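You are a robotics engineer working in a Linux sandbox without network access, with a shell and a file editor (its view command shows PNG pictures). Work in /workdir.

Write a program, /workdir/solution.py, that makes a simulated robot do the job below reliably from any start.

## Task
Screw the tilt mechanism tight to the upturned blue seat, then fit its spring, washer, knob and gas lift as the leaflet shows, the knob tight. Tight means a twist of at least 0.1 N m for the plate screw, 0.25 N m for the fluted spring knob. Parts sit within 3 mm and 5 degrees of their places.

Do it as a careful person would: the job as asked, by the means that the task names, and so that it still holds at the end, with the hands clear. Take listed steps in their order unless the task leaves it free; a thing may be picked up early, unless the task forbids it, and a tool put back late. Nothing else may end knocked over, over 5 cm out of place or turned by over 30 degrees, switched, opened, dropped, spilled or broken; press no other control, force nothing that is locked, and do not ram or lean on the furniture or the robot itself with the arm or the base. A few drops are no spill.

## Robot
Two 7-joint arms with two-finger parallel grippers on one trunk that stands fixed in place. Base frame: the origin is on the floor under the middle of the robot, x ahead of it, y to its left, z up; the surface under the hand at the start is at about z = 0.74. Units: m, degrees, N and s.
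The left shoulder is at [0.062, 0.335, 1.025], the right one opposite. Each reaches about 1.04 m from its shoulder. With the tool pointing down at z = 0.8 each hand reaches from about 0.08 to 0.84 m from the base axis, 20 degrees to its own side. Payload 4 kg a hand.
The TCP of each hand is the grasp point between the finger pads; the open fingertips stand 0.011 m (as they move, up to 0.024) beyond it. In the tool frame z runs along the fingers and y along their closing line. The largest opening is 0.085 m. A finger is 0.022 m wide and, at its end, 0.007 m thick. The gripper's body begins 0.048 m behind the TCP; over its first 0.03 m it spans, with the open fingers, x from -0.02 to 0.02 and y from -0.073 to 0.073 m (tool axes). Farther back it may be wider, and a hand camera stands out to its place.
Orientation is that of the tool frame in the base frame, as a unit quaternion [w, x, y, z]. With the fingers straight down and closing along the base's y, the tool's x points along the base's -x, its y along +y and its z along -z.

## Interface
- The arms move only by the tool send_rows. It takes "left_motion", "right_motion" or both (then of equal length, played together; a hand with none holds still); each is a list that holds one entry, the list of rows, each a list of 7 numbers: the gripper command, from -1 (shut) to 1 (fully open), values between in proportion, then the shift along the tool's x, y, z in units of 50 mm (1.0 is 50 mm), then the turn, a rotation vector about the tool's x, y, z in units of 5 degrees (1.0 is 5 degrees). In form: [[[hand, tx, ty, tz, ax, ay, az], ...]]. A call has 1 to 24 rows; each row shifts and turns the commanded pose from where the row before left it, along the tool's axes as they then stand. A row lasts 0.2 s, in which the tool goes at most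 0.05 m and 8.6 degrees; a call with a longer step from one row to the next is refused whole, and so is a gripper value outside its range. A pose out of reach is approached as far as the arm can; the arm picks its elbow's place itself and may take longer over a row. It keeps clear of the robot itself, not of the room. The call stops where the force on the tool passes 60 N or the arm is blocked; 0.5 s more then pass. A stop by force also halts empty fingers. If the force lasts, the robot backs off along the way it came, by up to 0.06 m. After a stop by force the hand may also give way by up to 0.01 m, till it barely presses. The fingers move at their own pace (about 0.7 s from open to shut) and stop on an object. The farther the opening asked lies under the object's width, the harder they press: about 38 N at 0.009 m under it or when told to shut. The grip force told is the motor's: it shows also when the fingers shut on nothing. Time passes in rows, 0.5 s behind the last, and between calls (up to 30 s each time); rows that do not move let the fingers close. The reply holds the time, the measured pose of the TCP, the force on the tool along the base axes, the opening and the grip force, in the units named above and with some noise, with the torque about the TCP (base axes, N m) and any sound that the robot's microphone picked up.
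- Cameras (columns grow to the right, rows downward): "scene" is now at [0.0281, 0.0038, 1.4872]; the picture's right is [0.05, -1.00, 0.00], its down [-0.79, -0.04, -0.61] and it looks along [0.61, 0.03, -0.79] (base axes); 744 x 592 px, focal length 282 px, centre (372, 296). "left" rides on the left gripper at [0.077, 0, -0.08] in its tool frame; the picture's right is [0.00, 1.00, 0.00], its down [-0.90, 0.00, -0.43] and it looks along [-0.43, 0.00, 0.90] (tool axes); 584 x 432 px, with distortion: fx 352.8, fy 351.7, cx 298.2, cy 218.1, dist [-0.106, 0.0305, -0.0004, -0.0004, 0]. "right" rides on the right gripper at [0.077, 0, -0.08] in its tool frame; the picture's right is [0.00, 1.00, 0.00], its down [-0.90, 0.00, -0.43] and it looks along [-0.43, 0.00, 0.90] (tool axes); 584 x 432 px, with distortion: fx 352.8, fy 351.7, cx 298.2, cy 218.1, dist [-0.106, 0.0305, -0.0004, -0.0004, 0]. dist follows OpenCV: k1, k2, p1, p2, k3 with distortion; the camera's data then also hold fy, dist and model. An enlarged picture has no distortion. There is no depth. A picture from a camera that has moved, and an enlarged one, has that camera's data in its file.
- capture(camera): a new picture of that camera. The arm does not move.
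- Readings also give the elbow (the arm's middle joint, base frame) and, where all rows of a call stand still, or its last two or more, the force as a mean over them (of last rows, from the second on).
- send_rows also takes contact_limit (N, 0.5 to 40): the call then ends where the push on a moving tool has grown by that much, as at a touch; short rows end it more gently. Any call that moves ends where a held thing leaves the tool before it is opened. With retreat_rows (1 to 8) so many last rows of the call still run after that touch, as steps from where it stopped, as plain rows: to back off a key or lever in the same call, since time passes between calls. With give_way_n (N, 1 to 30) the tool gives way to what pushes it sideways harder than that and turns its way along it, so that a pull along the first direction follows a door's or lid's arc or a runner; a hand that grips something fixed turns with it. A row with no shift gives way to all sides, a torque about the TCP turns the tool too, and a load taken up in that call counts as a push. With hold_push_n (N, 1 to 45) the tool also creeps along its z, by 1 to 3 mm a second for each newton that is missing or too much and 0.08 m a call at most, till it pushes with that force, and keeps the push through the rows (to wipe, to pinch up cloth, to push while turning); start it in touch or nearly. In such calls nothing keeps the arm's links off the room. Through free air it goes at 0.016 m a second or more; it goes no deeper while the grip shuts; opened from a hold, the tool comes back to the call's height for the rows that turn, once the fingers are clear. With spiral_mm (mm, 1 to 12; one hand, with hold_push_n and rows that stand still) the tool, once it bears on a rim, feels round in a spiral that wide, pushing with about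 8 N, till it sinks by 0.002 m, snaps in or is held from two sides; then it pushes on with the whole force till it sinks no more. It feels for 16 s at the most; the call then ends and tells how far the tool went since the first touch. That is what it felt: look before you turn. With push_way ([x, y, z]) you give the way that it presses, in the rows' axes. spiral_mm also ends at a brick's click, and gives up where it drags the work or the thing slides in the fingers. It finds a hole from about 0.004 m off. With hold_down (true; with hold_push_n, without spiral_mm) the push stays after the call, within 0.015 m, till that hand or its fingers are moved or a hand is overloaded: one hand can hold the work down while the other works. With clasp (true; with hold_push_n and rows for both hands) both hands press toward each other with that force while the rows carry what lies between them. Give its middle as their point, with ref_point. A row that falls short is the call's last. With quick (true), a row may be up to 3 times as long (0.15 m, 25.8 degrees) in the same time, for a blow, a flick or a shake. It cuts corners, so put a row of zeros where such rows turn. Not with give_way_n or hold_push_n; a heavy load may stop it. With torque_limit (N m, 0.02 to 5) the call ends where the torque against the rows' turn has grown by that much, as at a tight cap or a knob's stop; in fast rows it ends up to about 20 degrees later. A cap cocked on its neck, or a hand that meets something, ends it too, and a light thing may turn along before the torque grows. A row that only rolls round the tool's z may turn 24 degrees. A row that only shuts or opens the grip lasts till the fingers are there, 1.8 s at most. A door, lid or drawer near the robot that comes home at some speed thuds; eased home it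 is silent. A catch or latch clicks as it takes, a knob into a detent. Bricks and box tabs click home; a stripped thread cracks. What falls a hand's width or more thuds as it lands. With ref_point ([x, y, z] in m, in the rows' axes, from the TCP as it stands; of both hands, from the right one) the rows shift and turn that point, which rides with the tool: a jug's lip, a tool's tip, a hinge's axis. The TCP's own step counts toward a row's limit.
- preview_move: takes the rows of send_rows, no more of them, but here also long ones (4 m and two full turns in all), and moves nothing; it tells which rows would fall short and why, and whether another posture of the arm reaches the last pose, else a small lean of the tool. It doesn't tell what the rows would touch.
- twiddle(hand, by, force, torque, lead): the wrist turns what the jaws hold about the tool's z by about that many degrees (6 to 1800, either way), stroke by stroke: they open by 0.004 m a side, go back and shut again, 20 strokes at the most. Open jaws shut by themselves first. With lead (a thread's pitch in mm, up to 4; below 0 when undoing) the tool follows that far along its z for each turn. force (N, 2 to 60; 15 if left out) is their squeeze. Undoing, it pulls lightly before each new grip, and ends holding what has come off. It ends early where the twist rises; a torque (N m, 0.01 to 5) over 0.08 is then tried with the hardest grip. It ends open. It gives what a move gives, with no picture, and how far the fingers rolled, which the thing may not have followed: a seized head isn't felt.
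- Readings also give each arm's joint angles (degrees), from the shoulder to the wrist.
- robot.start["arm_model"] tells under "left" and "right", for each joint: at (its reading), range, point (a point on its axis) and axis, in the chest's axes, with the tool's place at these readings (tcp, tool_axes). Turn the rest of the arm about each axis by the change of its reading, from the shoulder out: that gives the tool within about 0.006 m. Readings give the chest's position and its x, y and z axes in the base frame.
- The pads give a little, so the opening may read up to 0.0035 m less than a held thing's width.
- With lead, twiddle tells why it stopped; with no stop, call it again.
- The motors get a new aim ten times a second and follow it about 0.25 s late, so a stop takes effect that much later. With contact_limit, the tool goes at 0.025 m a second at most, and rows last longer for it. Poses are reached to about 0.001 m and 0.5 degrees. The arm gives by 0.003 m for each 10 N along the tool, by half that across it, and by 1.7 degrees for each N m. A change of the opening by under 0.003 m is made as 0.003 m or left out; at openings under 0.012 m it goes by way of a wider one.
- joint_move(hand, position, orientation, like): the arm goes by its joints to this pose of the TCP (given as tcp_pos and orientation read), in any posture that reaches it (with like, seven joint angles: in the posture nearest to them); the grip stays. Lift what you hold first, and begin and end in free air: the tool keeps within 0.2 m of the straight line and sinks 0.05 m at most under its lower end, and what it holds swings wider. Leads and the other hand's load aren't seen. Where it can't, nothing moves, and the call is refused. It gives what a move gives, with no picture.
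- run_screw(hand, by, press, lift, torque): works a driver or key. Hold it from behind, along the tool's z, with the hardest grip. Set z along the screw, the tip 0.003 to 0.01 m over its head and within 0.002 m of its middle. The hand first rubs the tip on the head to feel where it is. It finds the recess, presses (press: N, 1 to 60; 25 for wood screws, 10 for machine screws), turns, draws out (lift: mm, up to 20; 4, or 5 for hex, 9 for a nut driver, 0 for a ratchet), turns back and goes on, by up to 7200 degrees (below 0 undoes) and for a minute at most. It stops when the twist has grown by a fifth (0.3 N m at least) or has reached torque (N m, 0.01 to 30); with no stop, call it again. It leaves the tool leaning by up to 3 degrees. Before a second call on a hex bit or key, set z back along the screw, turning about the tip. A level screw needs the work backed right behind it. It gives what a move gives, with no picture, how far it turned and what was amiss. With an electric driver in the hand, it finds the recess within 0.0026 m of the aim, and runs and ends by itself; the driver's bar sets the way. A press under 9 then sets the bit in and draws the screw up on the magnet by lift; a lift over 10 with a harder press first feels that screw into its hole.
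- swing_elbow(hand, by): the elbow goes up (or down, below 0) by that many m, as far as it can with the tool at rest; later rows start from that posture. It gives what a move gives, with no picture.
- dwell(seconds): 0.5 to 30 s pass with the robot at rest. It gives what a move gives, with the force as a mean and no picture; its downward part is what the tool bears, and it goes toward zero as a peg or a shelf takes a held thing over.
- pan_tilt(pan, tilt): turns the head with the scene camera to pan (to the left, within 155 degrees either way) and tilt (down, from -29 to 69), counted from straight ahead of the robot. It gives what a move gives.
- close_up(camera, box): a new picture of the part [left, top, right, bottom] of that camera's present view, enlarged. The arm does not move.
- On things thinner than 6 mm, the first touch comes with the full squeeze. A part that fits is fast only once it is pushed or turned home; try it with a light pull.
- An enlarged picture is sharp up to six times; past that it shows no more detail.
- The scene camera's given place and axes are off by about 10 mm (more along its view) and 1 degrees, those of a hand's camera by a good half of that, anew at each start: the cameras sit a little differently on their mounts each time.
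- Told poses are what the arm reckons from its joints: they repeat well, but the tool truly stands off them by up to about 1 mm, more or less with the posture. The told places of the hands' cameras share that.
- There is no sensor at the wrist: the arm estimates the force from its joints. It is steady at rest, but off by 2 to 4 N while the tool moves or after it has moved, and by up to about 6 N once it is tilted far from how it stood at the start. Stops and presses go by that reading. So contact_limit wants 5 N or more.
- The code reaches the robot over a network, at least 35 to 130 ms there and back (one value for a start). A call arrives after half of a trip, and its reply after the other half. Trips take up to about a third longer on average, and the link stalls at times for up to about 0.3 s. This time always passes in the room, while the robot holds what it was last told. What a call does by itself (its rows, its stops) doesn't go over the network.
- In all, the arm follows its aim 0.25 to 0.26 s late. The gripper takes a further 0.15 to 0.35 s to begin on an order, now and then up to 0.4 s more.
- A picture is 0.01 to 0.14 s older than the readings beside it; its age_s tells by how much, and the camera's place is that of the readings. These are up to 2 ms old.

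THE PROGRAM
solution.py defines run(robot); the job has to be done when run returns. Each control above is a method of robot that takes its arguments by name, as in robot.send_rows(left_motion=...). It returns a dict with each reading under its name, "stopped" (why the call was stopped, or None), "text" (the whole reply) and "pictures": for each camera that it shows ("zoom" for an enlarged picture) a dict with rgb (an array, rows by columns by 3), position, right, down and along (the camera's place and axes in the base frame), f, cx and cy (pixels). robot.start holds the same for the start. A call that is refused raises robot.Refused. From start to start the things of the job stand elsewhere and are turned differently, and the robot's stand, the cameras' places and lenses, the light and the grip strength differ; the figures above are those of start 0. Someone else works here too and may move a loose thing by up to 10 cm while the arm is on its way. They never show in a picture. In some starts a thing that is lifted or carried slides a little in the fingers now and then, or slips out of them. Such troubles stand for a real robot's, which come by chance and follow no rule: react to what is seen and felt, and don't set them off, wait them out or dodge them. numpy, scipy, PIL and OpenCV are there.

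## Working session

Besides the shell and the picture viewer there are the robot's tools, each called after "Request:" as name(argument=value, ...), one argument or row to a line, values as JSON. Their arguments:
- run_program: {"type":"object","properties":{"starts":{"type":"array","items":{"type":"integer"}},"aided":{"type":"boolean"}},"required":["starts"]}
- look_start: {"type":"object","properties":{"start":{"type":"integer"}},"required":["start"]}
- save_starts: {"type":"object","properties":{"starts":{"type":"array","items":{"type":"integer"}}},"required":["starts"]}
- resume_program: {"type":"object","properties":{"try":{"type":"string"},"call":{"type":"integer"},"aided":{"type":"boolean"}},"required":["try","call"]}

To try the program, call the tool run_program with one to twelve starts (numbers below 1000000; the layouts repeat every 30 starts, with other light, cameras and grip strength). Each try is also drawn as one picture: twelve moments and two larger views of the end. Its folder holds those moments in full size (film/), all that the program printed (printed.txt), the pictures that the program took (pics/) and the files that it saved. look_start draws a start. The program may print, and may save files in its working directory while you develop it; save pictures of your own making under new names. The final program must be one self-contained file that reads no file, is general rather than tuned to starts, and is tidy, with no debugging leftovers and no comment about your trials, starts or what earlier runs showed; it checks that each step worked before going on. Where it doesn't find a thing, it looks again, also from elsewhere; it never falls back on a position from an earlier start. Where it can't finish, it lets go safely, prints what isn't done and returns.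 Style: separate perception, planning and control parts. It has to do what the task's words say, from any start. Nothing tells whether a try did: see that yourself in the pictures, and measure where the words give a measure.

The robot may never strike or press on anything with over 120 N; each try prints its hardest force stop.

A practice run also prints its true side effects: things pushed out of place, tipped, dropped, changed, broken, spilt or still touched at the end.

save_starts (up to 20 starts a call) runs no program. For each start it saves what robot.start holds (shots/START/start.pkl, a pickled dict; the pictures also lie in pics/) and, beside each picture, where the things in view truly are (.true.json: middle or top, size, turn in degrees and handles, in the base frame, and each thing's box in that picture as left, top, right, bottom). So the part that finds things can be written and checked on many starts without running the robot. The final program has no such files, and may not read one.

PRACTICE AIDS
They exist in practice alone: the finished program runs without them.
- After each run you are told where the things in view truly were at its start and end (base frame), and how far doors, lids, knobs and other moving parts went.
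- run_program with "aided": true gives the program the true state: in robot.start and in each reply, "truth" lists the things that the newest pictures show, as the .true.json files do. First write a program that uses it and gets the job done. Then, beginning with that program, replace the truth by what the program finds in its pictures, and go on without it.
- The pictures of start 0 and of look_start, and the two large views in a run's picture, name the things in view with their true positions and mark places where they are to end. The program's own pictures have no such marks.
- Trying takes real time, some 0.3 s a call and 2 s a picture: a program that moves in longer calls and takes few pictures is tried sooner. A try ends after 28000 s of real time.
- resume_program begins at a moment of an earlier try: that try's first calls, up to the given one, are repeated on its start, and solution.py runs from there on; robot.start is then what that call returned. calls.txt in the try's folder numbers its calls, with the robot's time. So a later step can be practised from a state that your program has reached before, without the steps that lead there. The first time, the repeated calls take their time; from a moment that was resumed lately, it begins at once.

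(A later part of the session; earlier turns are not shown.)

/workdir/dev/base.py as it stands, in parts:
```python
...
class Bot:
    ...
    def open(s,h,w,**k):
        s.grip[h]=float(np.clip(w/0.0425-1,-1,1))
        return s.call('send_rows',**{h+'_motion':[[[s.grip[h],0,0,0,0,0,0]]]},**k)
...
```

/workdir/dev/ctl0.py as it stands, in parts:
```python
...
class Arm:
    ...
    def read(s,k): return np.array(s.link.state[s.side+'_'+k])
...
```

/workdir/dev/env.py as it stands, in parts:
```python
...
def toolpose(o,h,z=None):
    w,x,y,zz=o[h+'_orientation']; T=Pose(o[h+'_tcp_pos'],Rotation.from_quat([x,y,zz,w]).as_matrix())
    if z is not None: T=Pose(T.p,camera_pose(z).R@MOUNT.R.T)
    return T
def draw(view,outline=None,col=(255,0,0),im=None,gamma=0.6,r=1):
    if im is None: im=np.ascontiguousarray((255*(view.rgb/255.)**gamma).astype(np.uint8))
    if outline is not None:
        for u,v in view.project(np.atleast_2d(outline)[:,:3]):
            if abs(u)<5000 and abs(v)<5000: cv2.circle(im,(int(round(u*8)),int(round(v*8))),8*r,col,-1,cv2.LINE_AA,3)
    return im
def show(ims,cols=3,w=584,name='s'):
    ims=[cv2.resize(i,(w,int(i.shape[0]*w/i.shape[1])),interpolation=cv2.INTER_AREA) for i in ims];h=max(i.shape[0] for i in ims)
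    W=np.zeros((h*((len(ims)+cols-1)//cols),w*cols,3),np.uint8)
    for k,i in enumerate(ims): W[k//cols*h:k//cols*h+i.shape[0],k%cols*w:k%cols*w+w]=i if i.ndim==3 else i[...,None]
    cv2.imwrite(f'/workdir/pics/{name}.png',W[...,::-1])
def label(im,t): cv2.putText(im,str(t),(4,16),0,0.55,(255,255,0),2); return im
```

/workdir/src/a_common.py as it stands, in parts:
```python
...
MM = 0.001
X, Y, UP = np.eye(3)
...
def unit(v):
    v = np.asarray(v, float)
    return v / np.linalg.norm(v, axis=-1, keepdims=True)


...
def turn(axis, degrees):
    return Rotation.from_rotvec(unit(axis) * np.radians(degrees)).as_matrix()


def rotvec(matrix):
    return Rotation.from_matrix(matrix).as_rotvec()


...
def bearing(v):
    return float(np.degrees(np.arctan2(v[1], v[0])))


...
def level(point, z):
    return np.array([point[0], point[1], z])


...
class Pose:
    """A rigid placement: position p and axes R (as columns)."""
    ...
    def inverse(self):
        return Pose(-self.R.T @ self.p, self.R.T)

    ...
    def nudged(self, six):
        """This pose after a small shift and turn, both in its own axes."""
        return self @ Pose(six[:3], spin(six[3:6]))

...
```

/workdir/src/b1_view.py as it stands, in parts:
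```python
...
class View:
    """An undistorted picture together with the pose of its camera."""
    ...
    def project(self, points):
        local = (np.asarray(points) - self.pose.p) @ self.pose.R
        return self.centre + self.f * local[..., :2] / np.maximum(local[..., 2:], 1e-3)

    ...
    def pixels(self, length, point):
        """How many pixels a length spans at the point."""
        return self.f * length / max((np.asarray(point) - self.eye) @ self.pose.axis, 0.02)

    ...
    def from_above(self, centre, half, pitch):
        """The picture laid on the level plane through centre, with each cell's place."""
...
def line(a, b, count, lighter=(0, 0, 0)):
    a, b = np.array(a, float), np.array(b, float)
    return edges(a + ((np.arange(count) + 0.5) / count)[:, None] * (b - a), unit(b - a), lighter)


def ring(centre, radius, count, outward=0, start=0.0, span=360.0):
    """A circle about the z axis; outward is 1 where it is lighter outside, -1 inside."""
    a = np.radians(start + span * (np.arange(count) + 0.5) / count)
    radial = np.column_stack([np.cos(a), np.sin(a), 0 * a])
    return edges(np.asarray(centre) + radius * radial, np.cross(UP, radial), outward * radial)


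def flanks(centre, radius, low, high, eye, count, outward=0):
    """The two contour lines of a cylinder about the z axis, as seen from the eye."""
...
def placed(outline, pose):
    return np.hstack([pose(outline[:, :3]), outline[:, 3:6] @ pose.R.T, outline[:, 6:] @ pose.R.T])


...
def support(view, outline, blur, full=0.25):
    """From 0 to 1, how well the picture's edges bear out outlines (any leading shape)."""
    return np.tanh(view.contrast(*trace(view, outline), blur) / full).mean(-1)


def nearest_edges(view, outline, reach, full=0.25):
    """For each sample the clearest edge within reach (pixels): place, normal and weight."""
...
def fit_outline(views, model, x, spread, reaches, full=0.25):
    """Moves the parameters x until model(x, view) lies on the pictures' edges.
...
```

View /workdir/pics/s.png

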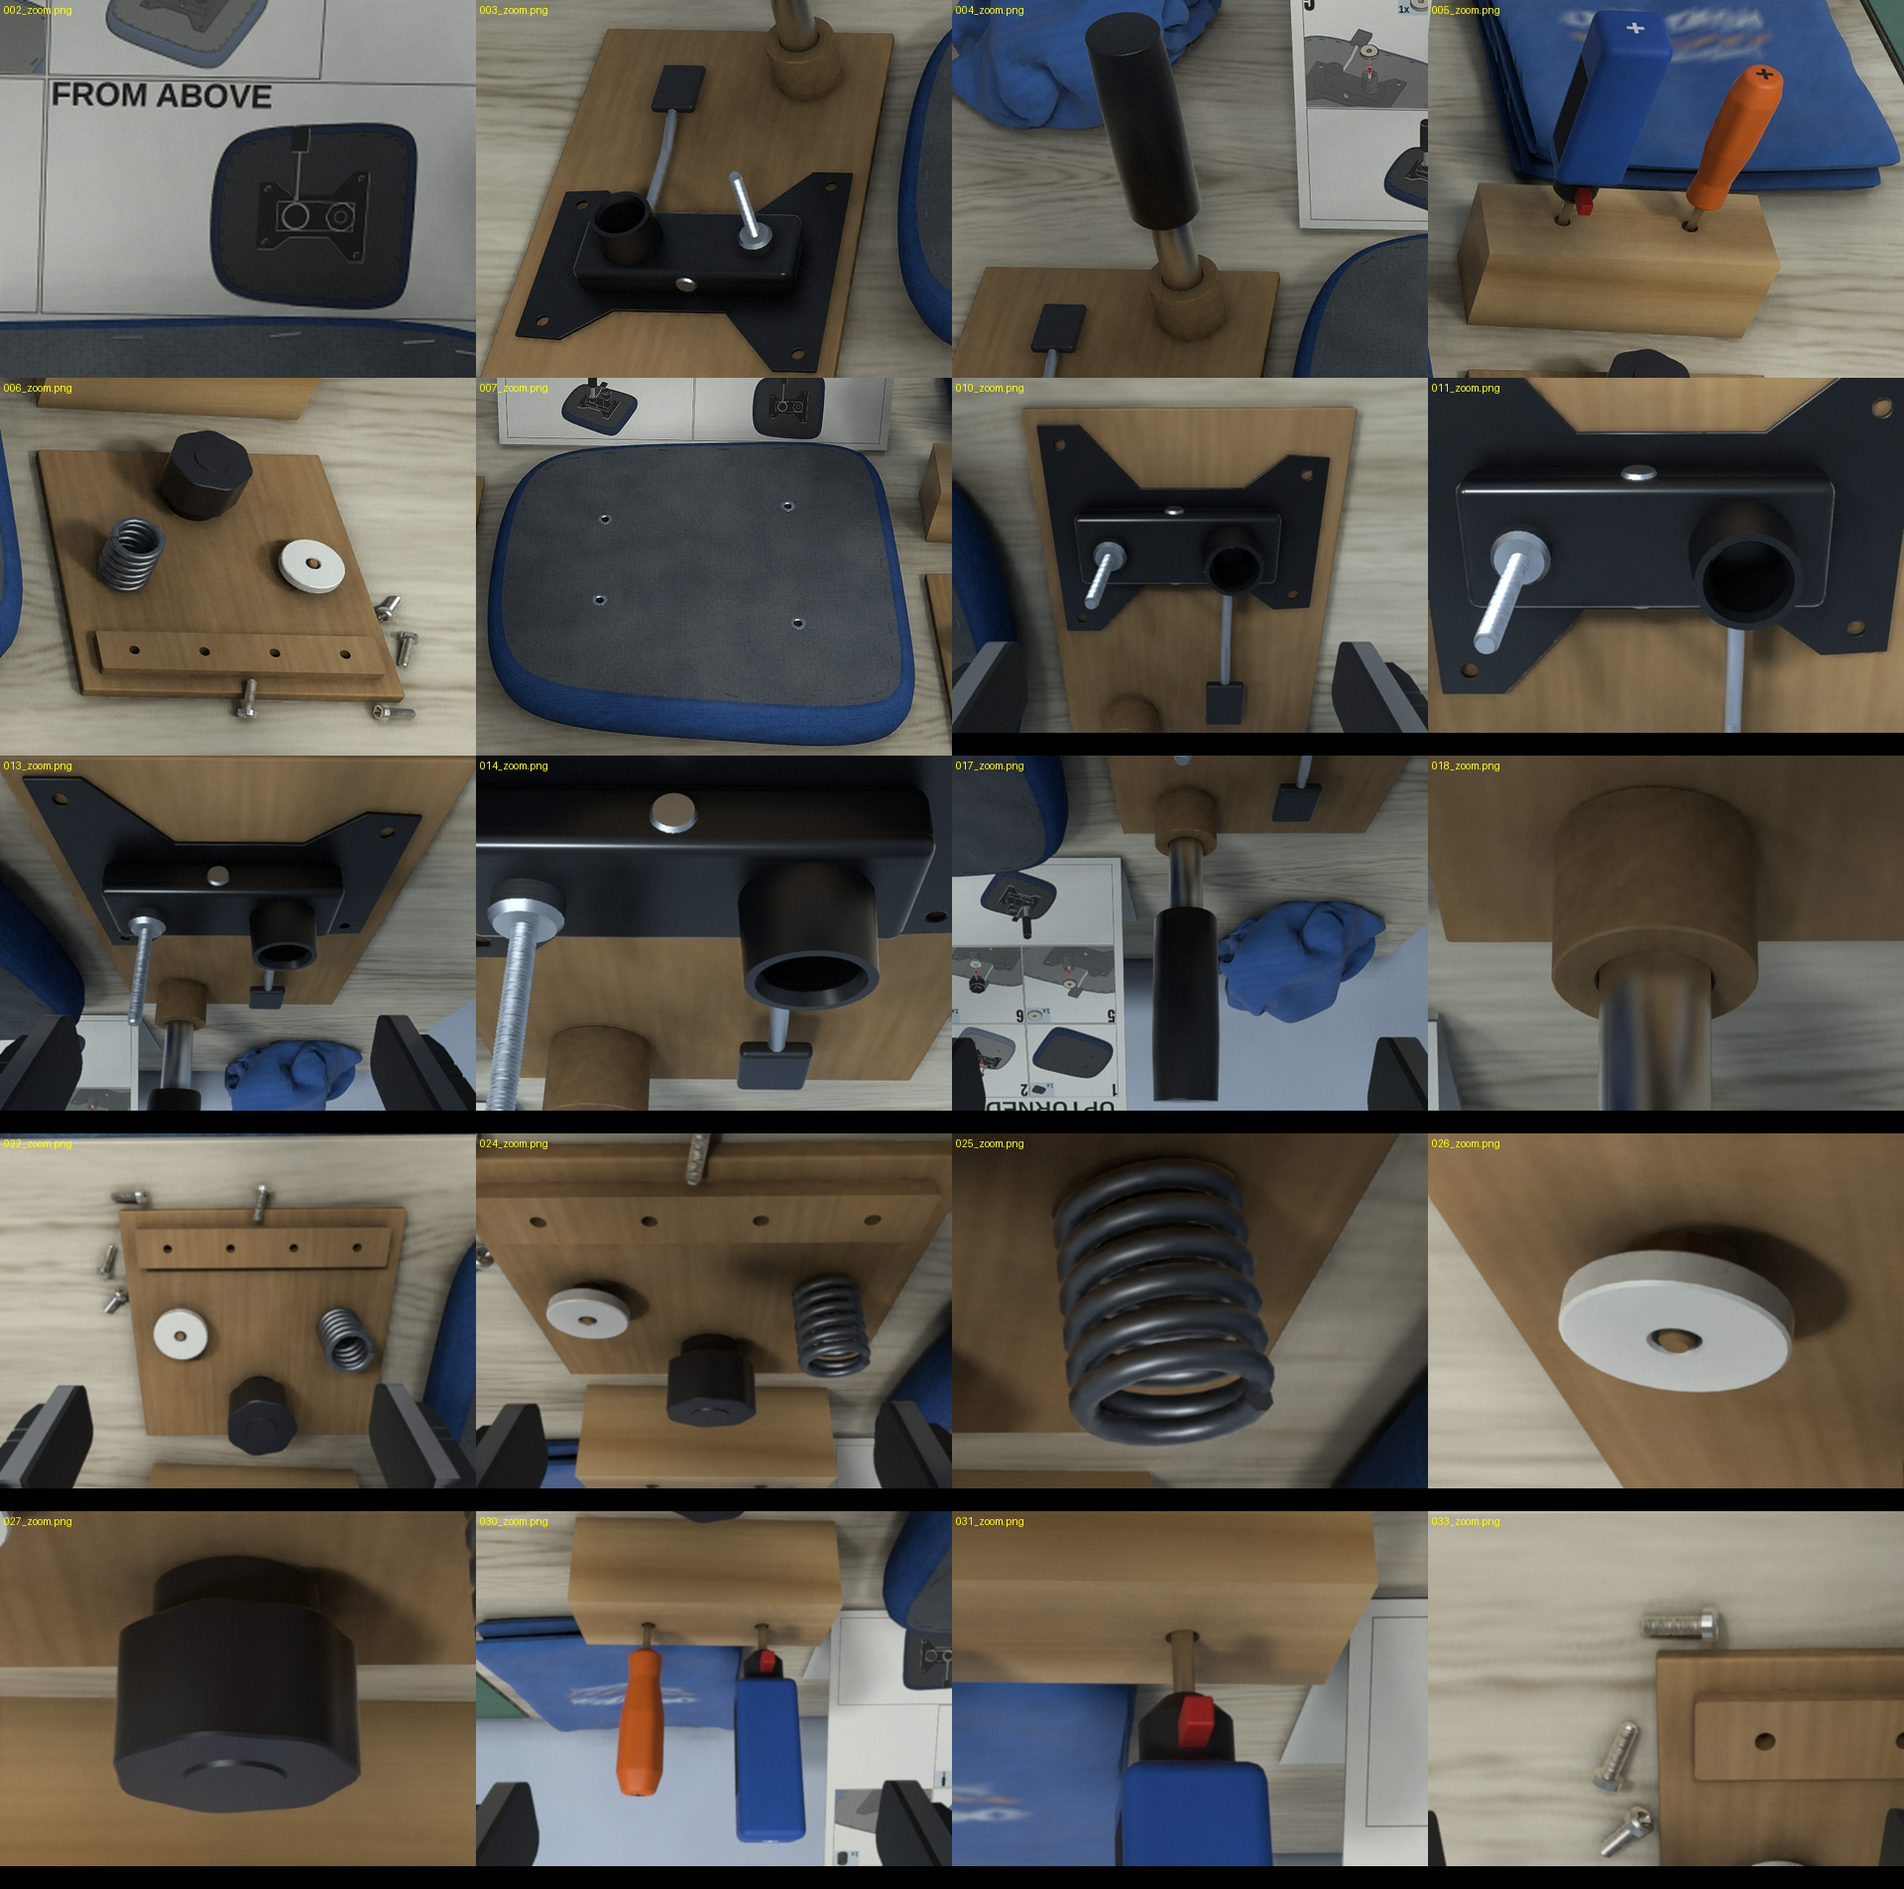

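```bash
cd /workdir; cat > src/b2_calibrate.py <<'EOF'


# ---- Where a hand's camera sits, from pictures of the finger pads ----

PAD_LENGTH = 0.0375
PAD_PICTURES = [(0.085, [64, 240, 236, 380]), (0.085, [358, 240, 530, 380]),
                (0.042, [166, 235, 430, 430]), (0.012, [196, 235, 400, 386])]


def pad_rear(opening):
    """Where the pads begin along the tool's z; they swing forward as the jaws shut."""
    return np.interp(opening, [0.0, 0.012, 0.027, 0.042, 0.057, 0.072, 0.085],
                     [-0.0130, -0.0131, -0.0138, -0.0152, -0.0176, -0.0215, -0.0265])


def pad_outline(opening):
    rear = pad_rear(opening)
    parts = []
    for side in (1, -1):
        face, inner, outer = (side * (opening / 2 + d) for d in (0.0, 1.54 * MM, 6.58 * MM))
        trimmed = outer - side * 0.5 * MM
        tip, end = rear + 35.19 * MM, rear + PAD_LENGTH
        parts += [line([0.011, inner, rear + MM], [0.011, inner, rear + 0.031], 12, side * Y),
                  line([0.011, outer, rear + MM], [0.011, outer, rear + 0.022], 10, -side * Y),
                  line([0.011, inner + side * 0.5 * MM, rear], [0.011, trimmed, rear], 8, UP),
                  line([0.0102, inner, tip], [0.0102, trimmed, tip], 8),
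                  line([-0.011, face, rear + 0.008], [-0.011, face, rear + 0.030], 8),
                  line([-0.006, face, end], [0.006, face, end], 5)]
    return np.vstack(parts)


def find_mount(pictures, openings):
    """The camera's pose in the tool frame, and how well the pads bear it out."""
    views = [View(picture, MOUNT) for picture in pictures]
    outlines = {view: pad_outline(opening) for view, opening in zip(views, openings)}
    shifts = np.array(list(itertools.product(np.arange(-15, 15.1, 1.5) * MM, repeat=3)))
    merit = 0
    for view in views:
        moved = np.tile(outlines[view][::2], (len(shifts), 1, 1))
        moved[..., :3] -= shifts[:, None]
        merit = merit + support(view, moved, view.pixels(0.6 * MM, np.zeros(3)))
    x, share = fit_outline(
        views, lambda x, view: placed(outlines[view], MOUNT @ MOUNT.nudged(x).inverse()),
        np.r_[MOUNT.R.T @ shifts[np.argmax(merit)], 0, 0, 0], [0.005] * 3 + [0.01] * 3,
        np.array([2, 1.2, 0.6, 0.4, 0.3]) * MM)
    return MOUNT.nudged(x), share
EOF
cat > dev/g1.py <<'EOF'
exec(open('/workdir/dev/env.py').read())
sets={}
for r in sorted(glob.glob('runs/010_*')):
    log=pickle.load(open(r+'/log.pkl','rb'))
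    for hand in('left','right'):
        L=[(o,z) for h,o,z,t in log[14:] if h==hand]
        t0=time.time();m,q=find_mount([z for o,z in L],[o[hand+'_opening'] for o,z in L])
        print(r,hand,m.p*1000,np.degrees(rotvec(MOUNT.R.T@m.R)),q,time.time()-t0)
        sets[r[-7:].strip('_'),hand]=([(z,toolpose(o,h,z)@m) for h,o,z,t in log[:14] if h==hand],[t for h,o,z,t in log[:14] if h==hand])
pickle.dump({k:([(z,p.p,p.R) for z,p in v[0]],v[1]) for k,v in sets.items()},open('dev/views010.pkl','wb'))
ims=[]
for k in [('start8','left'),('start17','left')]:
    V=[View(*a) for a in sets[k][0]]
    m=[t for T in sets[k][1] for t in T if t['name']=='small tilt mechanism'][0];print(m)
    c=np.array(m['centre']);c[2]=0.752
    A=[v.from_above(c,0.15,0.0005) for v in V]
    ims.append(np.median([a[0] for a in A[1:5]],0)[::-1,::-1])
show([(255*(i/255)**0.55).astype(np.uint8) for i in ims],2,900)
EOF
python3 dev/g1.py
```

```text
runs/010_start17 left [ 75.704  -0.831 -81.665] [0.142 0.377 0.048] 0.9271523178807947 1.1567575931549072
runs/010_start17 right [ 75.254  -2.462 -92.966] [ 0.39  -0.498 -0.326] 0.989010989010989 0.9859561920166016
runs/010_start28 left [ 74.417   0.569 -74.339] [-0.169  0.977  0.514] 0.8848920863309353 0.995913028717041
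runs/010_start28 right [ 76.923   2.327 -84.482] [-0.339  0.412 -0.44 ] 0.9342105263157895 1.0961289405822754
runs/010_start3 left [ 76.206  -3.74  -85.403] [-0.378  0.186  0.075] 0.9016393442622951 1.008446455001831
runs/010_start3 right [ 74.764   4.802 -84.754] [0.335 0.178 0.296] 0.9473684210526315 0.9881911277770996
runs/010_start8 left [ 75.705   1.593 -86.008] [ 0.123 -0.476  0.401] 0.930921052631579 0.948326587677002
runs/010_start8 right [ 70.955  -0.868 -78.044] [-0.433 -0.125  0.067] 0.946843853820598 0.9247949123382568
{'name': 'small tilt mechanism', 'centre': [0.608, 0.367, 0.798], 'size': [0.204, 0.25, 0.098], 'yaw': -90.0, 'tilt': 0, 'foot_top_z': [0.749, 0.847]}
{'name': 'small tilt mechanism', 'centre': [0.608, 0.296, 0.798], 'size': [0.204, 0.25, 0.098], 'yaw': -90.0, 'tilt': 0, 'foot_top_z': [0.749, 0.847]}
```

View /workdir/pics/s.png

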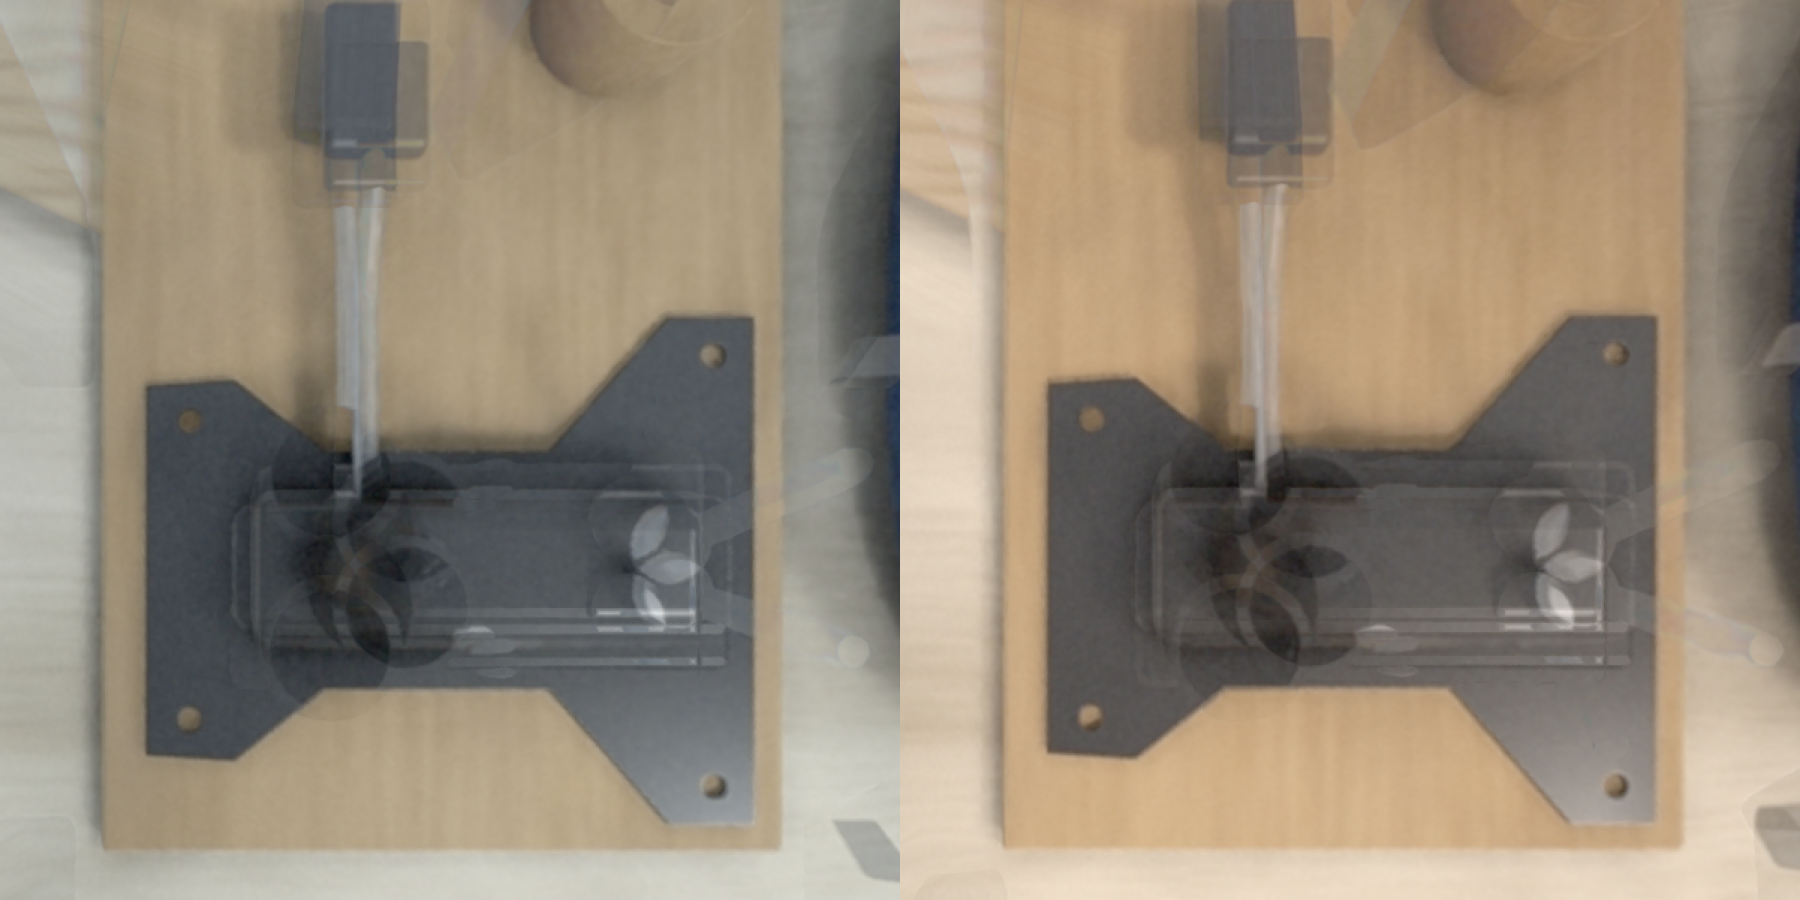

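```bash
cd /workdir; cat > dev/g2.py <<'EOF'
exec(open('/workdir/dev/env.py').read())
D=pickle.load(open('dev/views010.pkl','rb'))
names='t ya xa yb xb yc xc yd ye xe yf hy1 hx1 hy2 hx2 hr sy sz sR sr ty tz tr cz cr'.split()
G0=np.array([2.5,101,61,72,63,42,39.5,-33,-72,84.5,-101,87,49.7,-87.3,72,4.2, 36,55,20,15, -52,98,4,34,12])*MM
def mech(G,eye):
    g=dict(zip(names,G));t=g['t'];out=[]
    half=[(g['xa'],g['ya']),(g['xb'],g['yb']),(g['xc'],g['yc']),(g['xc'],g['yd']),(g['xe'],g['ye']),(g['xe'],g['yf'])]
    poly=np.array(half+[(-x,y) for x,y in half[::-1]])
    for a,b in zip(poly,np.roll(poly,-1,0)):
        n=unit([-(b-a)[1],(b-a)[0],0]);z=0 if n@(eye-np.r_[a,0])>0 else t
        out.append(line([*a,z],[*b,z],12,n))
    for x,y in((g['hx1'],g['hy1']),(g['hx2'],g['hy2'])):
        for s in(1,-1):
            c=np.array([s*x,y,0]);b=bearing(eye-c)
            out+=[ring(c+t*UP,g['hr'],8,-1,b-80,160),ring(c,g['hr'],8,-1,b+100,160)]
    c=np.array([0,g['sy'],g['sz']])
    out+=[ring(c,g['sR'],24),ring(c,g['sr'],24,1)]
    c=np.array([0,g['ty'],g['tz']])
    out+=[flanks(c,g['tr'],.05,g['tz']-.003,eye,10,-1),ring(c,g['tr']-.0005,8,-1,bearing(eye-c)+110,140),ring(level(c,g['cz']),g['cr'],20,-1)]
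    return np.vstack(out)
S=[]
for k,(L,T) in D.items():
    if k[1]!='left':continue
    m=[t for TT in T for t in TT if t['name']=='small tilt mechanism'][0]
    S.append([[View(z,Pose(p,R)) for z,p,R in L],np.array([m['centre'][0]-.04,m['centre'][1],.749,0]),m['centre']])
def model(x,v,G):
    T=Pose(x[:3],turn(UP,np.degrees(x[3])));return placed(mech(G,T.inverse()(v.eye)),T)
G=G0.copy()
for reach in(.005,.003,.002,.0015,.001,.001):
    F=[[nearest_edges(v,model(x,v,G),max(2,v.pixels(reach,x[:3]))) for v in V] for V,x,_ in S];n=len(G)
    def res(X):
        return np.concatenate([((v.project(model(X[n+4*k:n+4*k+4],v,X[:n])[:,:3])-uv)*nn).sum(1)*np.sqrt(w) for k,(V,_,_) in enumerate(S) for v,(uv,nn,w) in zip(V,F[k])]+[(X[:n]-G0)*100])
    R=least_squares(res,np.r_[G,np.concatenate([s[1] for s in S])],loss='cauchy',f_scale=reach*500,x_scale=1e-3,max_nfev=5);G=R.x[:n]
    for k,s in enumerate(S): s[1]=R.x[n+4*k:n+4*k+4]
print({a:round(b*1000,1) for a,b in zip(names,G.tolist())},np.median(abs(R.fun[R.fun!=0])))
for s in S: print(s[1]*[1e3,1e3,1e3,57.3],s[2])
V,x,_=S[0];show([draw(v,model(x,v,G)) for v in V[:6]],3,640)
EOF
time python3 dev/g2.py
```

```text
{'t': 2.8, 'ya': 102.0, 'xa': 61.7, 'yb': 72.5, 'xb': 63.7, 'yc': 42.2, 'xc': 39.5, 'yd': -32.5, 'ye': -72.2, 'xe': 84.7, 'yf': -101.4, 'hy1': 87.4, 'hx1': 49.9, 'hy2': -87.3, 'hx2': 71.9, 'hr': 4.0, 'sy': 34.3, 'sz': 56.0, 'sR': 17.8, 'sr': 14.4, 'ty': -52.5, 'tz': 97.6, 'tr': 4.2, 'cz': 35.1, 'cr': 11.5} 0.2789653562085934
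[568.352 295.091 749.239  -0.113] [0.608, 0.296, 0.798]
[568.171 437.721 749.079   0.043] [0.608, 0.438, 0.798]
[569.054 365.284 749.589   0.01 ] [0.608, 0.367, 0.798]
[567.932 366.745 749.317   0.001] [0.608, 0.367, 0.798]
real	0m49.653s
user	0m51.499s
sys	0m0.775s
```

View /workdir/pics/s.png

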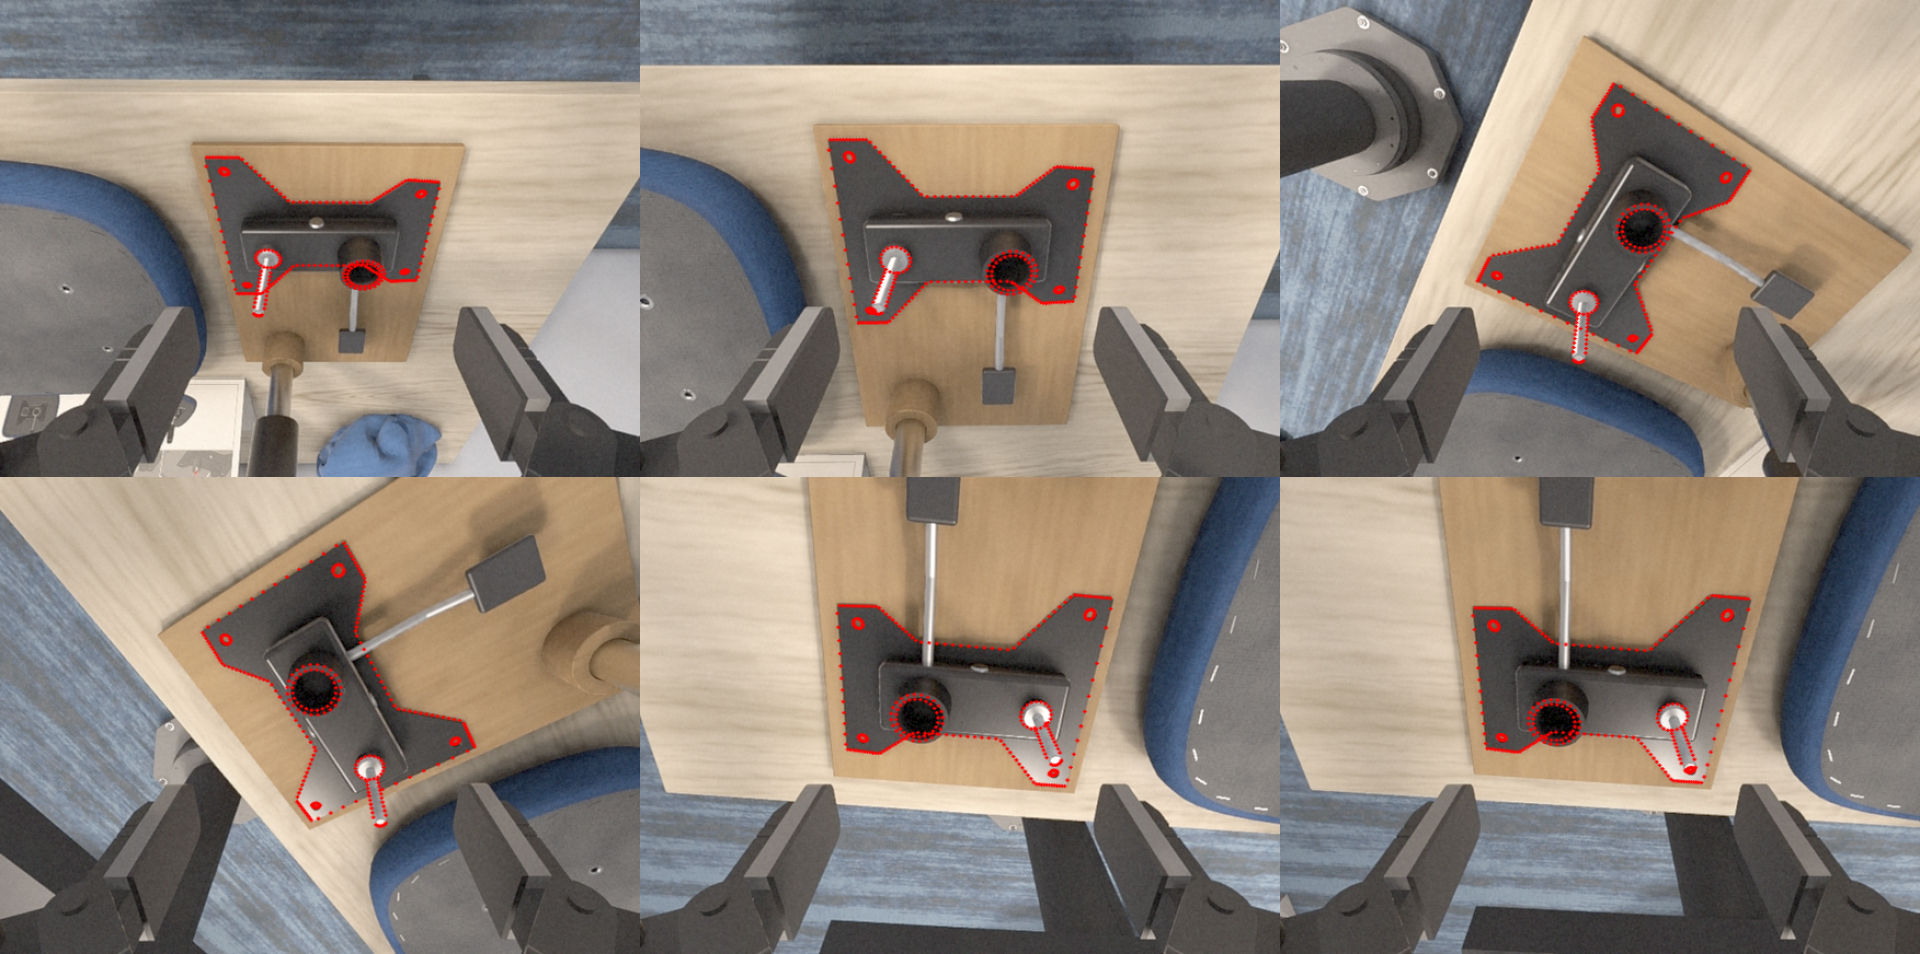

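```bash
cd /workdir; python3 - <<'EOF'
exec(open('/workdir/dev/env.py').read())
ims=[]
for s in (1,2,3,7,9,11,13,15,19,20,23,24,26,28,29):
    st=pickle.load(open(f'shots/{s}/start.pkl','rb'));p=st['pictures']['scene']
    ims.append(label(np.ascontiguousarray(p['rgb'][130:370,150:600]),s))
    print(s,st['head pan, tilt'] if 'head pan, tilt' in st else [k for k in st if 'head' in k],st['left_tcp_pos'],st['right_tcp_pos'],st['chest position'])
show(ims,3,640)
print([k for k in st])
EOF
```

```text
1 [3.7, 52.0] [0.3694, 0.0686, 1.1503] [0.417, -0.3487, 1.129] [0.0001, -0.0, 1.0251]
2 [6.4, 51.9] [0.4422, 0.1251, 1.1074] [0.4151, -0.1974, 1.1056] [-0.0, -0.0, 1.0247]
3 [3.6, 51.8] [0.4364, 0.1441, 1.0842] [0.4015, -0.2238, 1.155] [-0.0, 0.0001, 1.0249]
7 [3.2, 51.6] [0.4538, 0.0738, 1.0643] [0.3744, -0.2669, 1.1472] [-0.0001, 0.0001, 1.0248]
9 [13.7, 48.5] [0.4726, 0.2691, 1.0963] [0.4318, -0.1569, 1.0791] [0.0, -0.0001, 1.025]
11 [11.6, 48.6] [0.4157, 0.1963, 1.1649] [0.4236, -0.1797, 1.1332] [0.0001, 0.0002, 1.0246]
13 [9.9, 50.4] [0.4246, 0.1768, 1.1004] [0.4355, -0.1475, 1.0631] [0.0001, 0.0, 1.0248]
15 [13.7, 51.6] [0.4237, 0.1787, 1.1084] [0.4306, -0.161, 1.1307] [-0.0, 0.0, 1.0249]
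19 [-1.4, 50.6] [0.5418, 0.0411, 1.1189] [0.3726, -0.27, 1.1545] [0.0001, 0.0001, 1.0249]
20 [1.7, 51.7] [0.4487, 0.1001, 1.0845] [0.3673, -0.2765, 1.1682] [0.0, 0.0, 1.0249]
23 [7.8, 49.0] [0.4273, 0.1697, 1.1141] [0.4024, -0.2218, 1.1245] [-0.0, -0.0002, 1.0248]
24 [9.5, 50.9] [0.4378, 0.1417, 1.0764] [0.4249, -0.1758, 1.0694] [-0.0001, 0.0002, 1.0248]
26 [-0.9, 50.3] [0.5419, 0.0408, 1.0701] [0.482, -0.4459, 1.0899] [0.0002, -0.0, 1.025]
28 [8.1, 51.7] [0.4465, 0.1095, 1.0792] [0.4076, -0.2125, 1.1166] [0.0001, -0.0, 1.0249]
29 [9.6, 48.1] [0.4159, 0.1957, 1.0841] [0.413, -0.2018, 1.094] [-0.0002, 0.0001, 1.0246]
['stopped', 'text', 'time_s', 'left_tcp_pos', 'left_orientation', 'left_contact_force', 'left_wrist_torque', 'left_opening', 'left_gripper_force', 'left_joint angles', 'left_elbow', 'right_tcp_pos', 'right_orientation', 'right_contact_force', 'right_wrist_torque', 'right_opening', 'right_gripper_force', 'right_joint angles', 'right_elbow', 'chest position', 'chest axes', 'head pan, tilt', 'pictures', 'arm_model']
```

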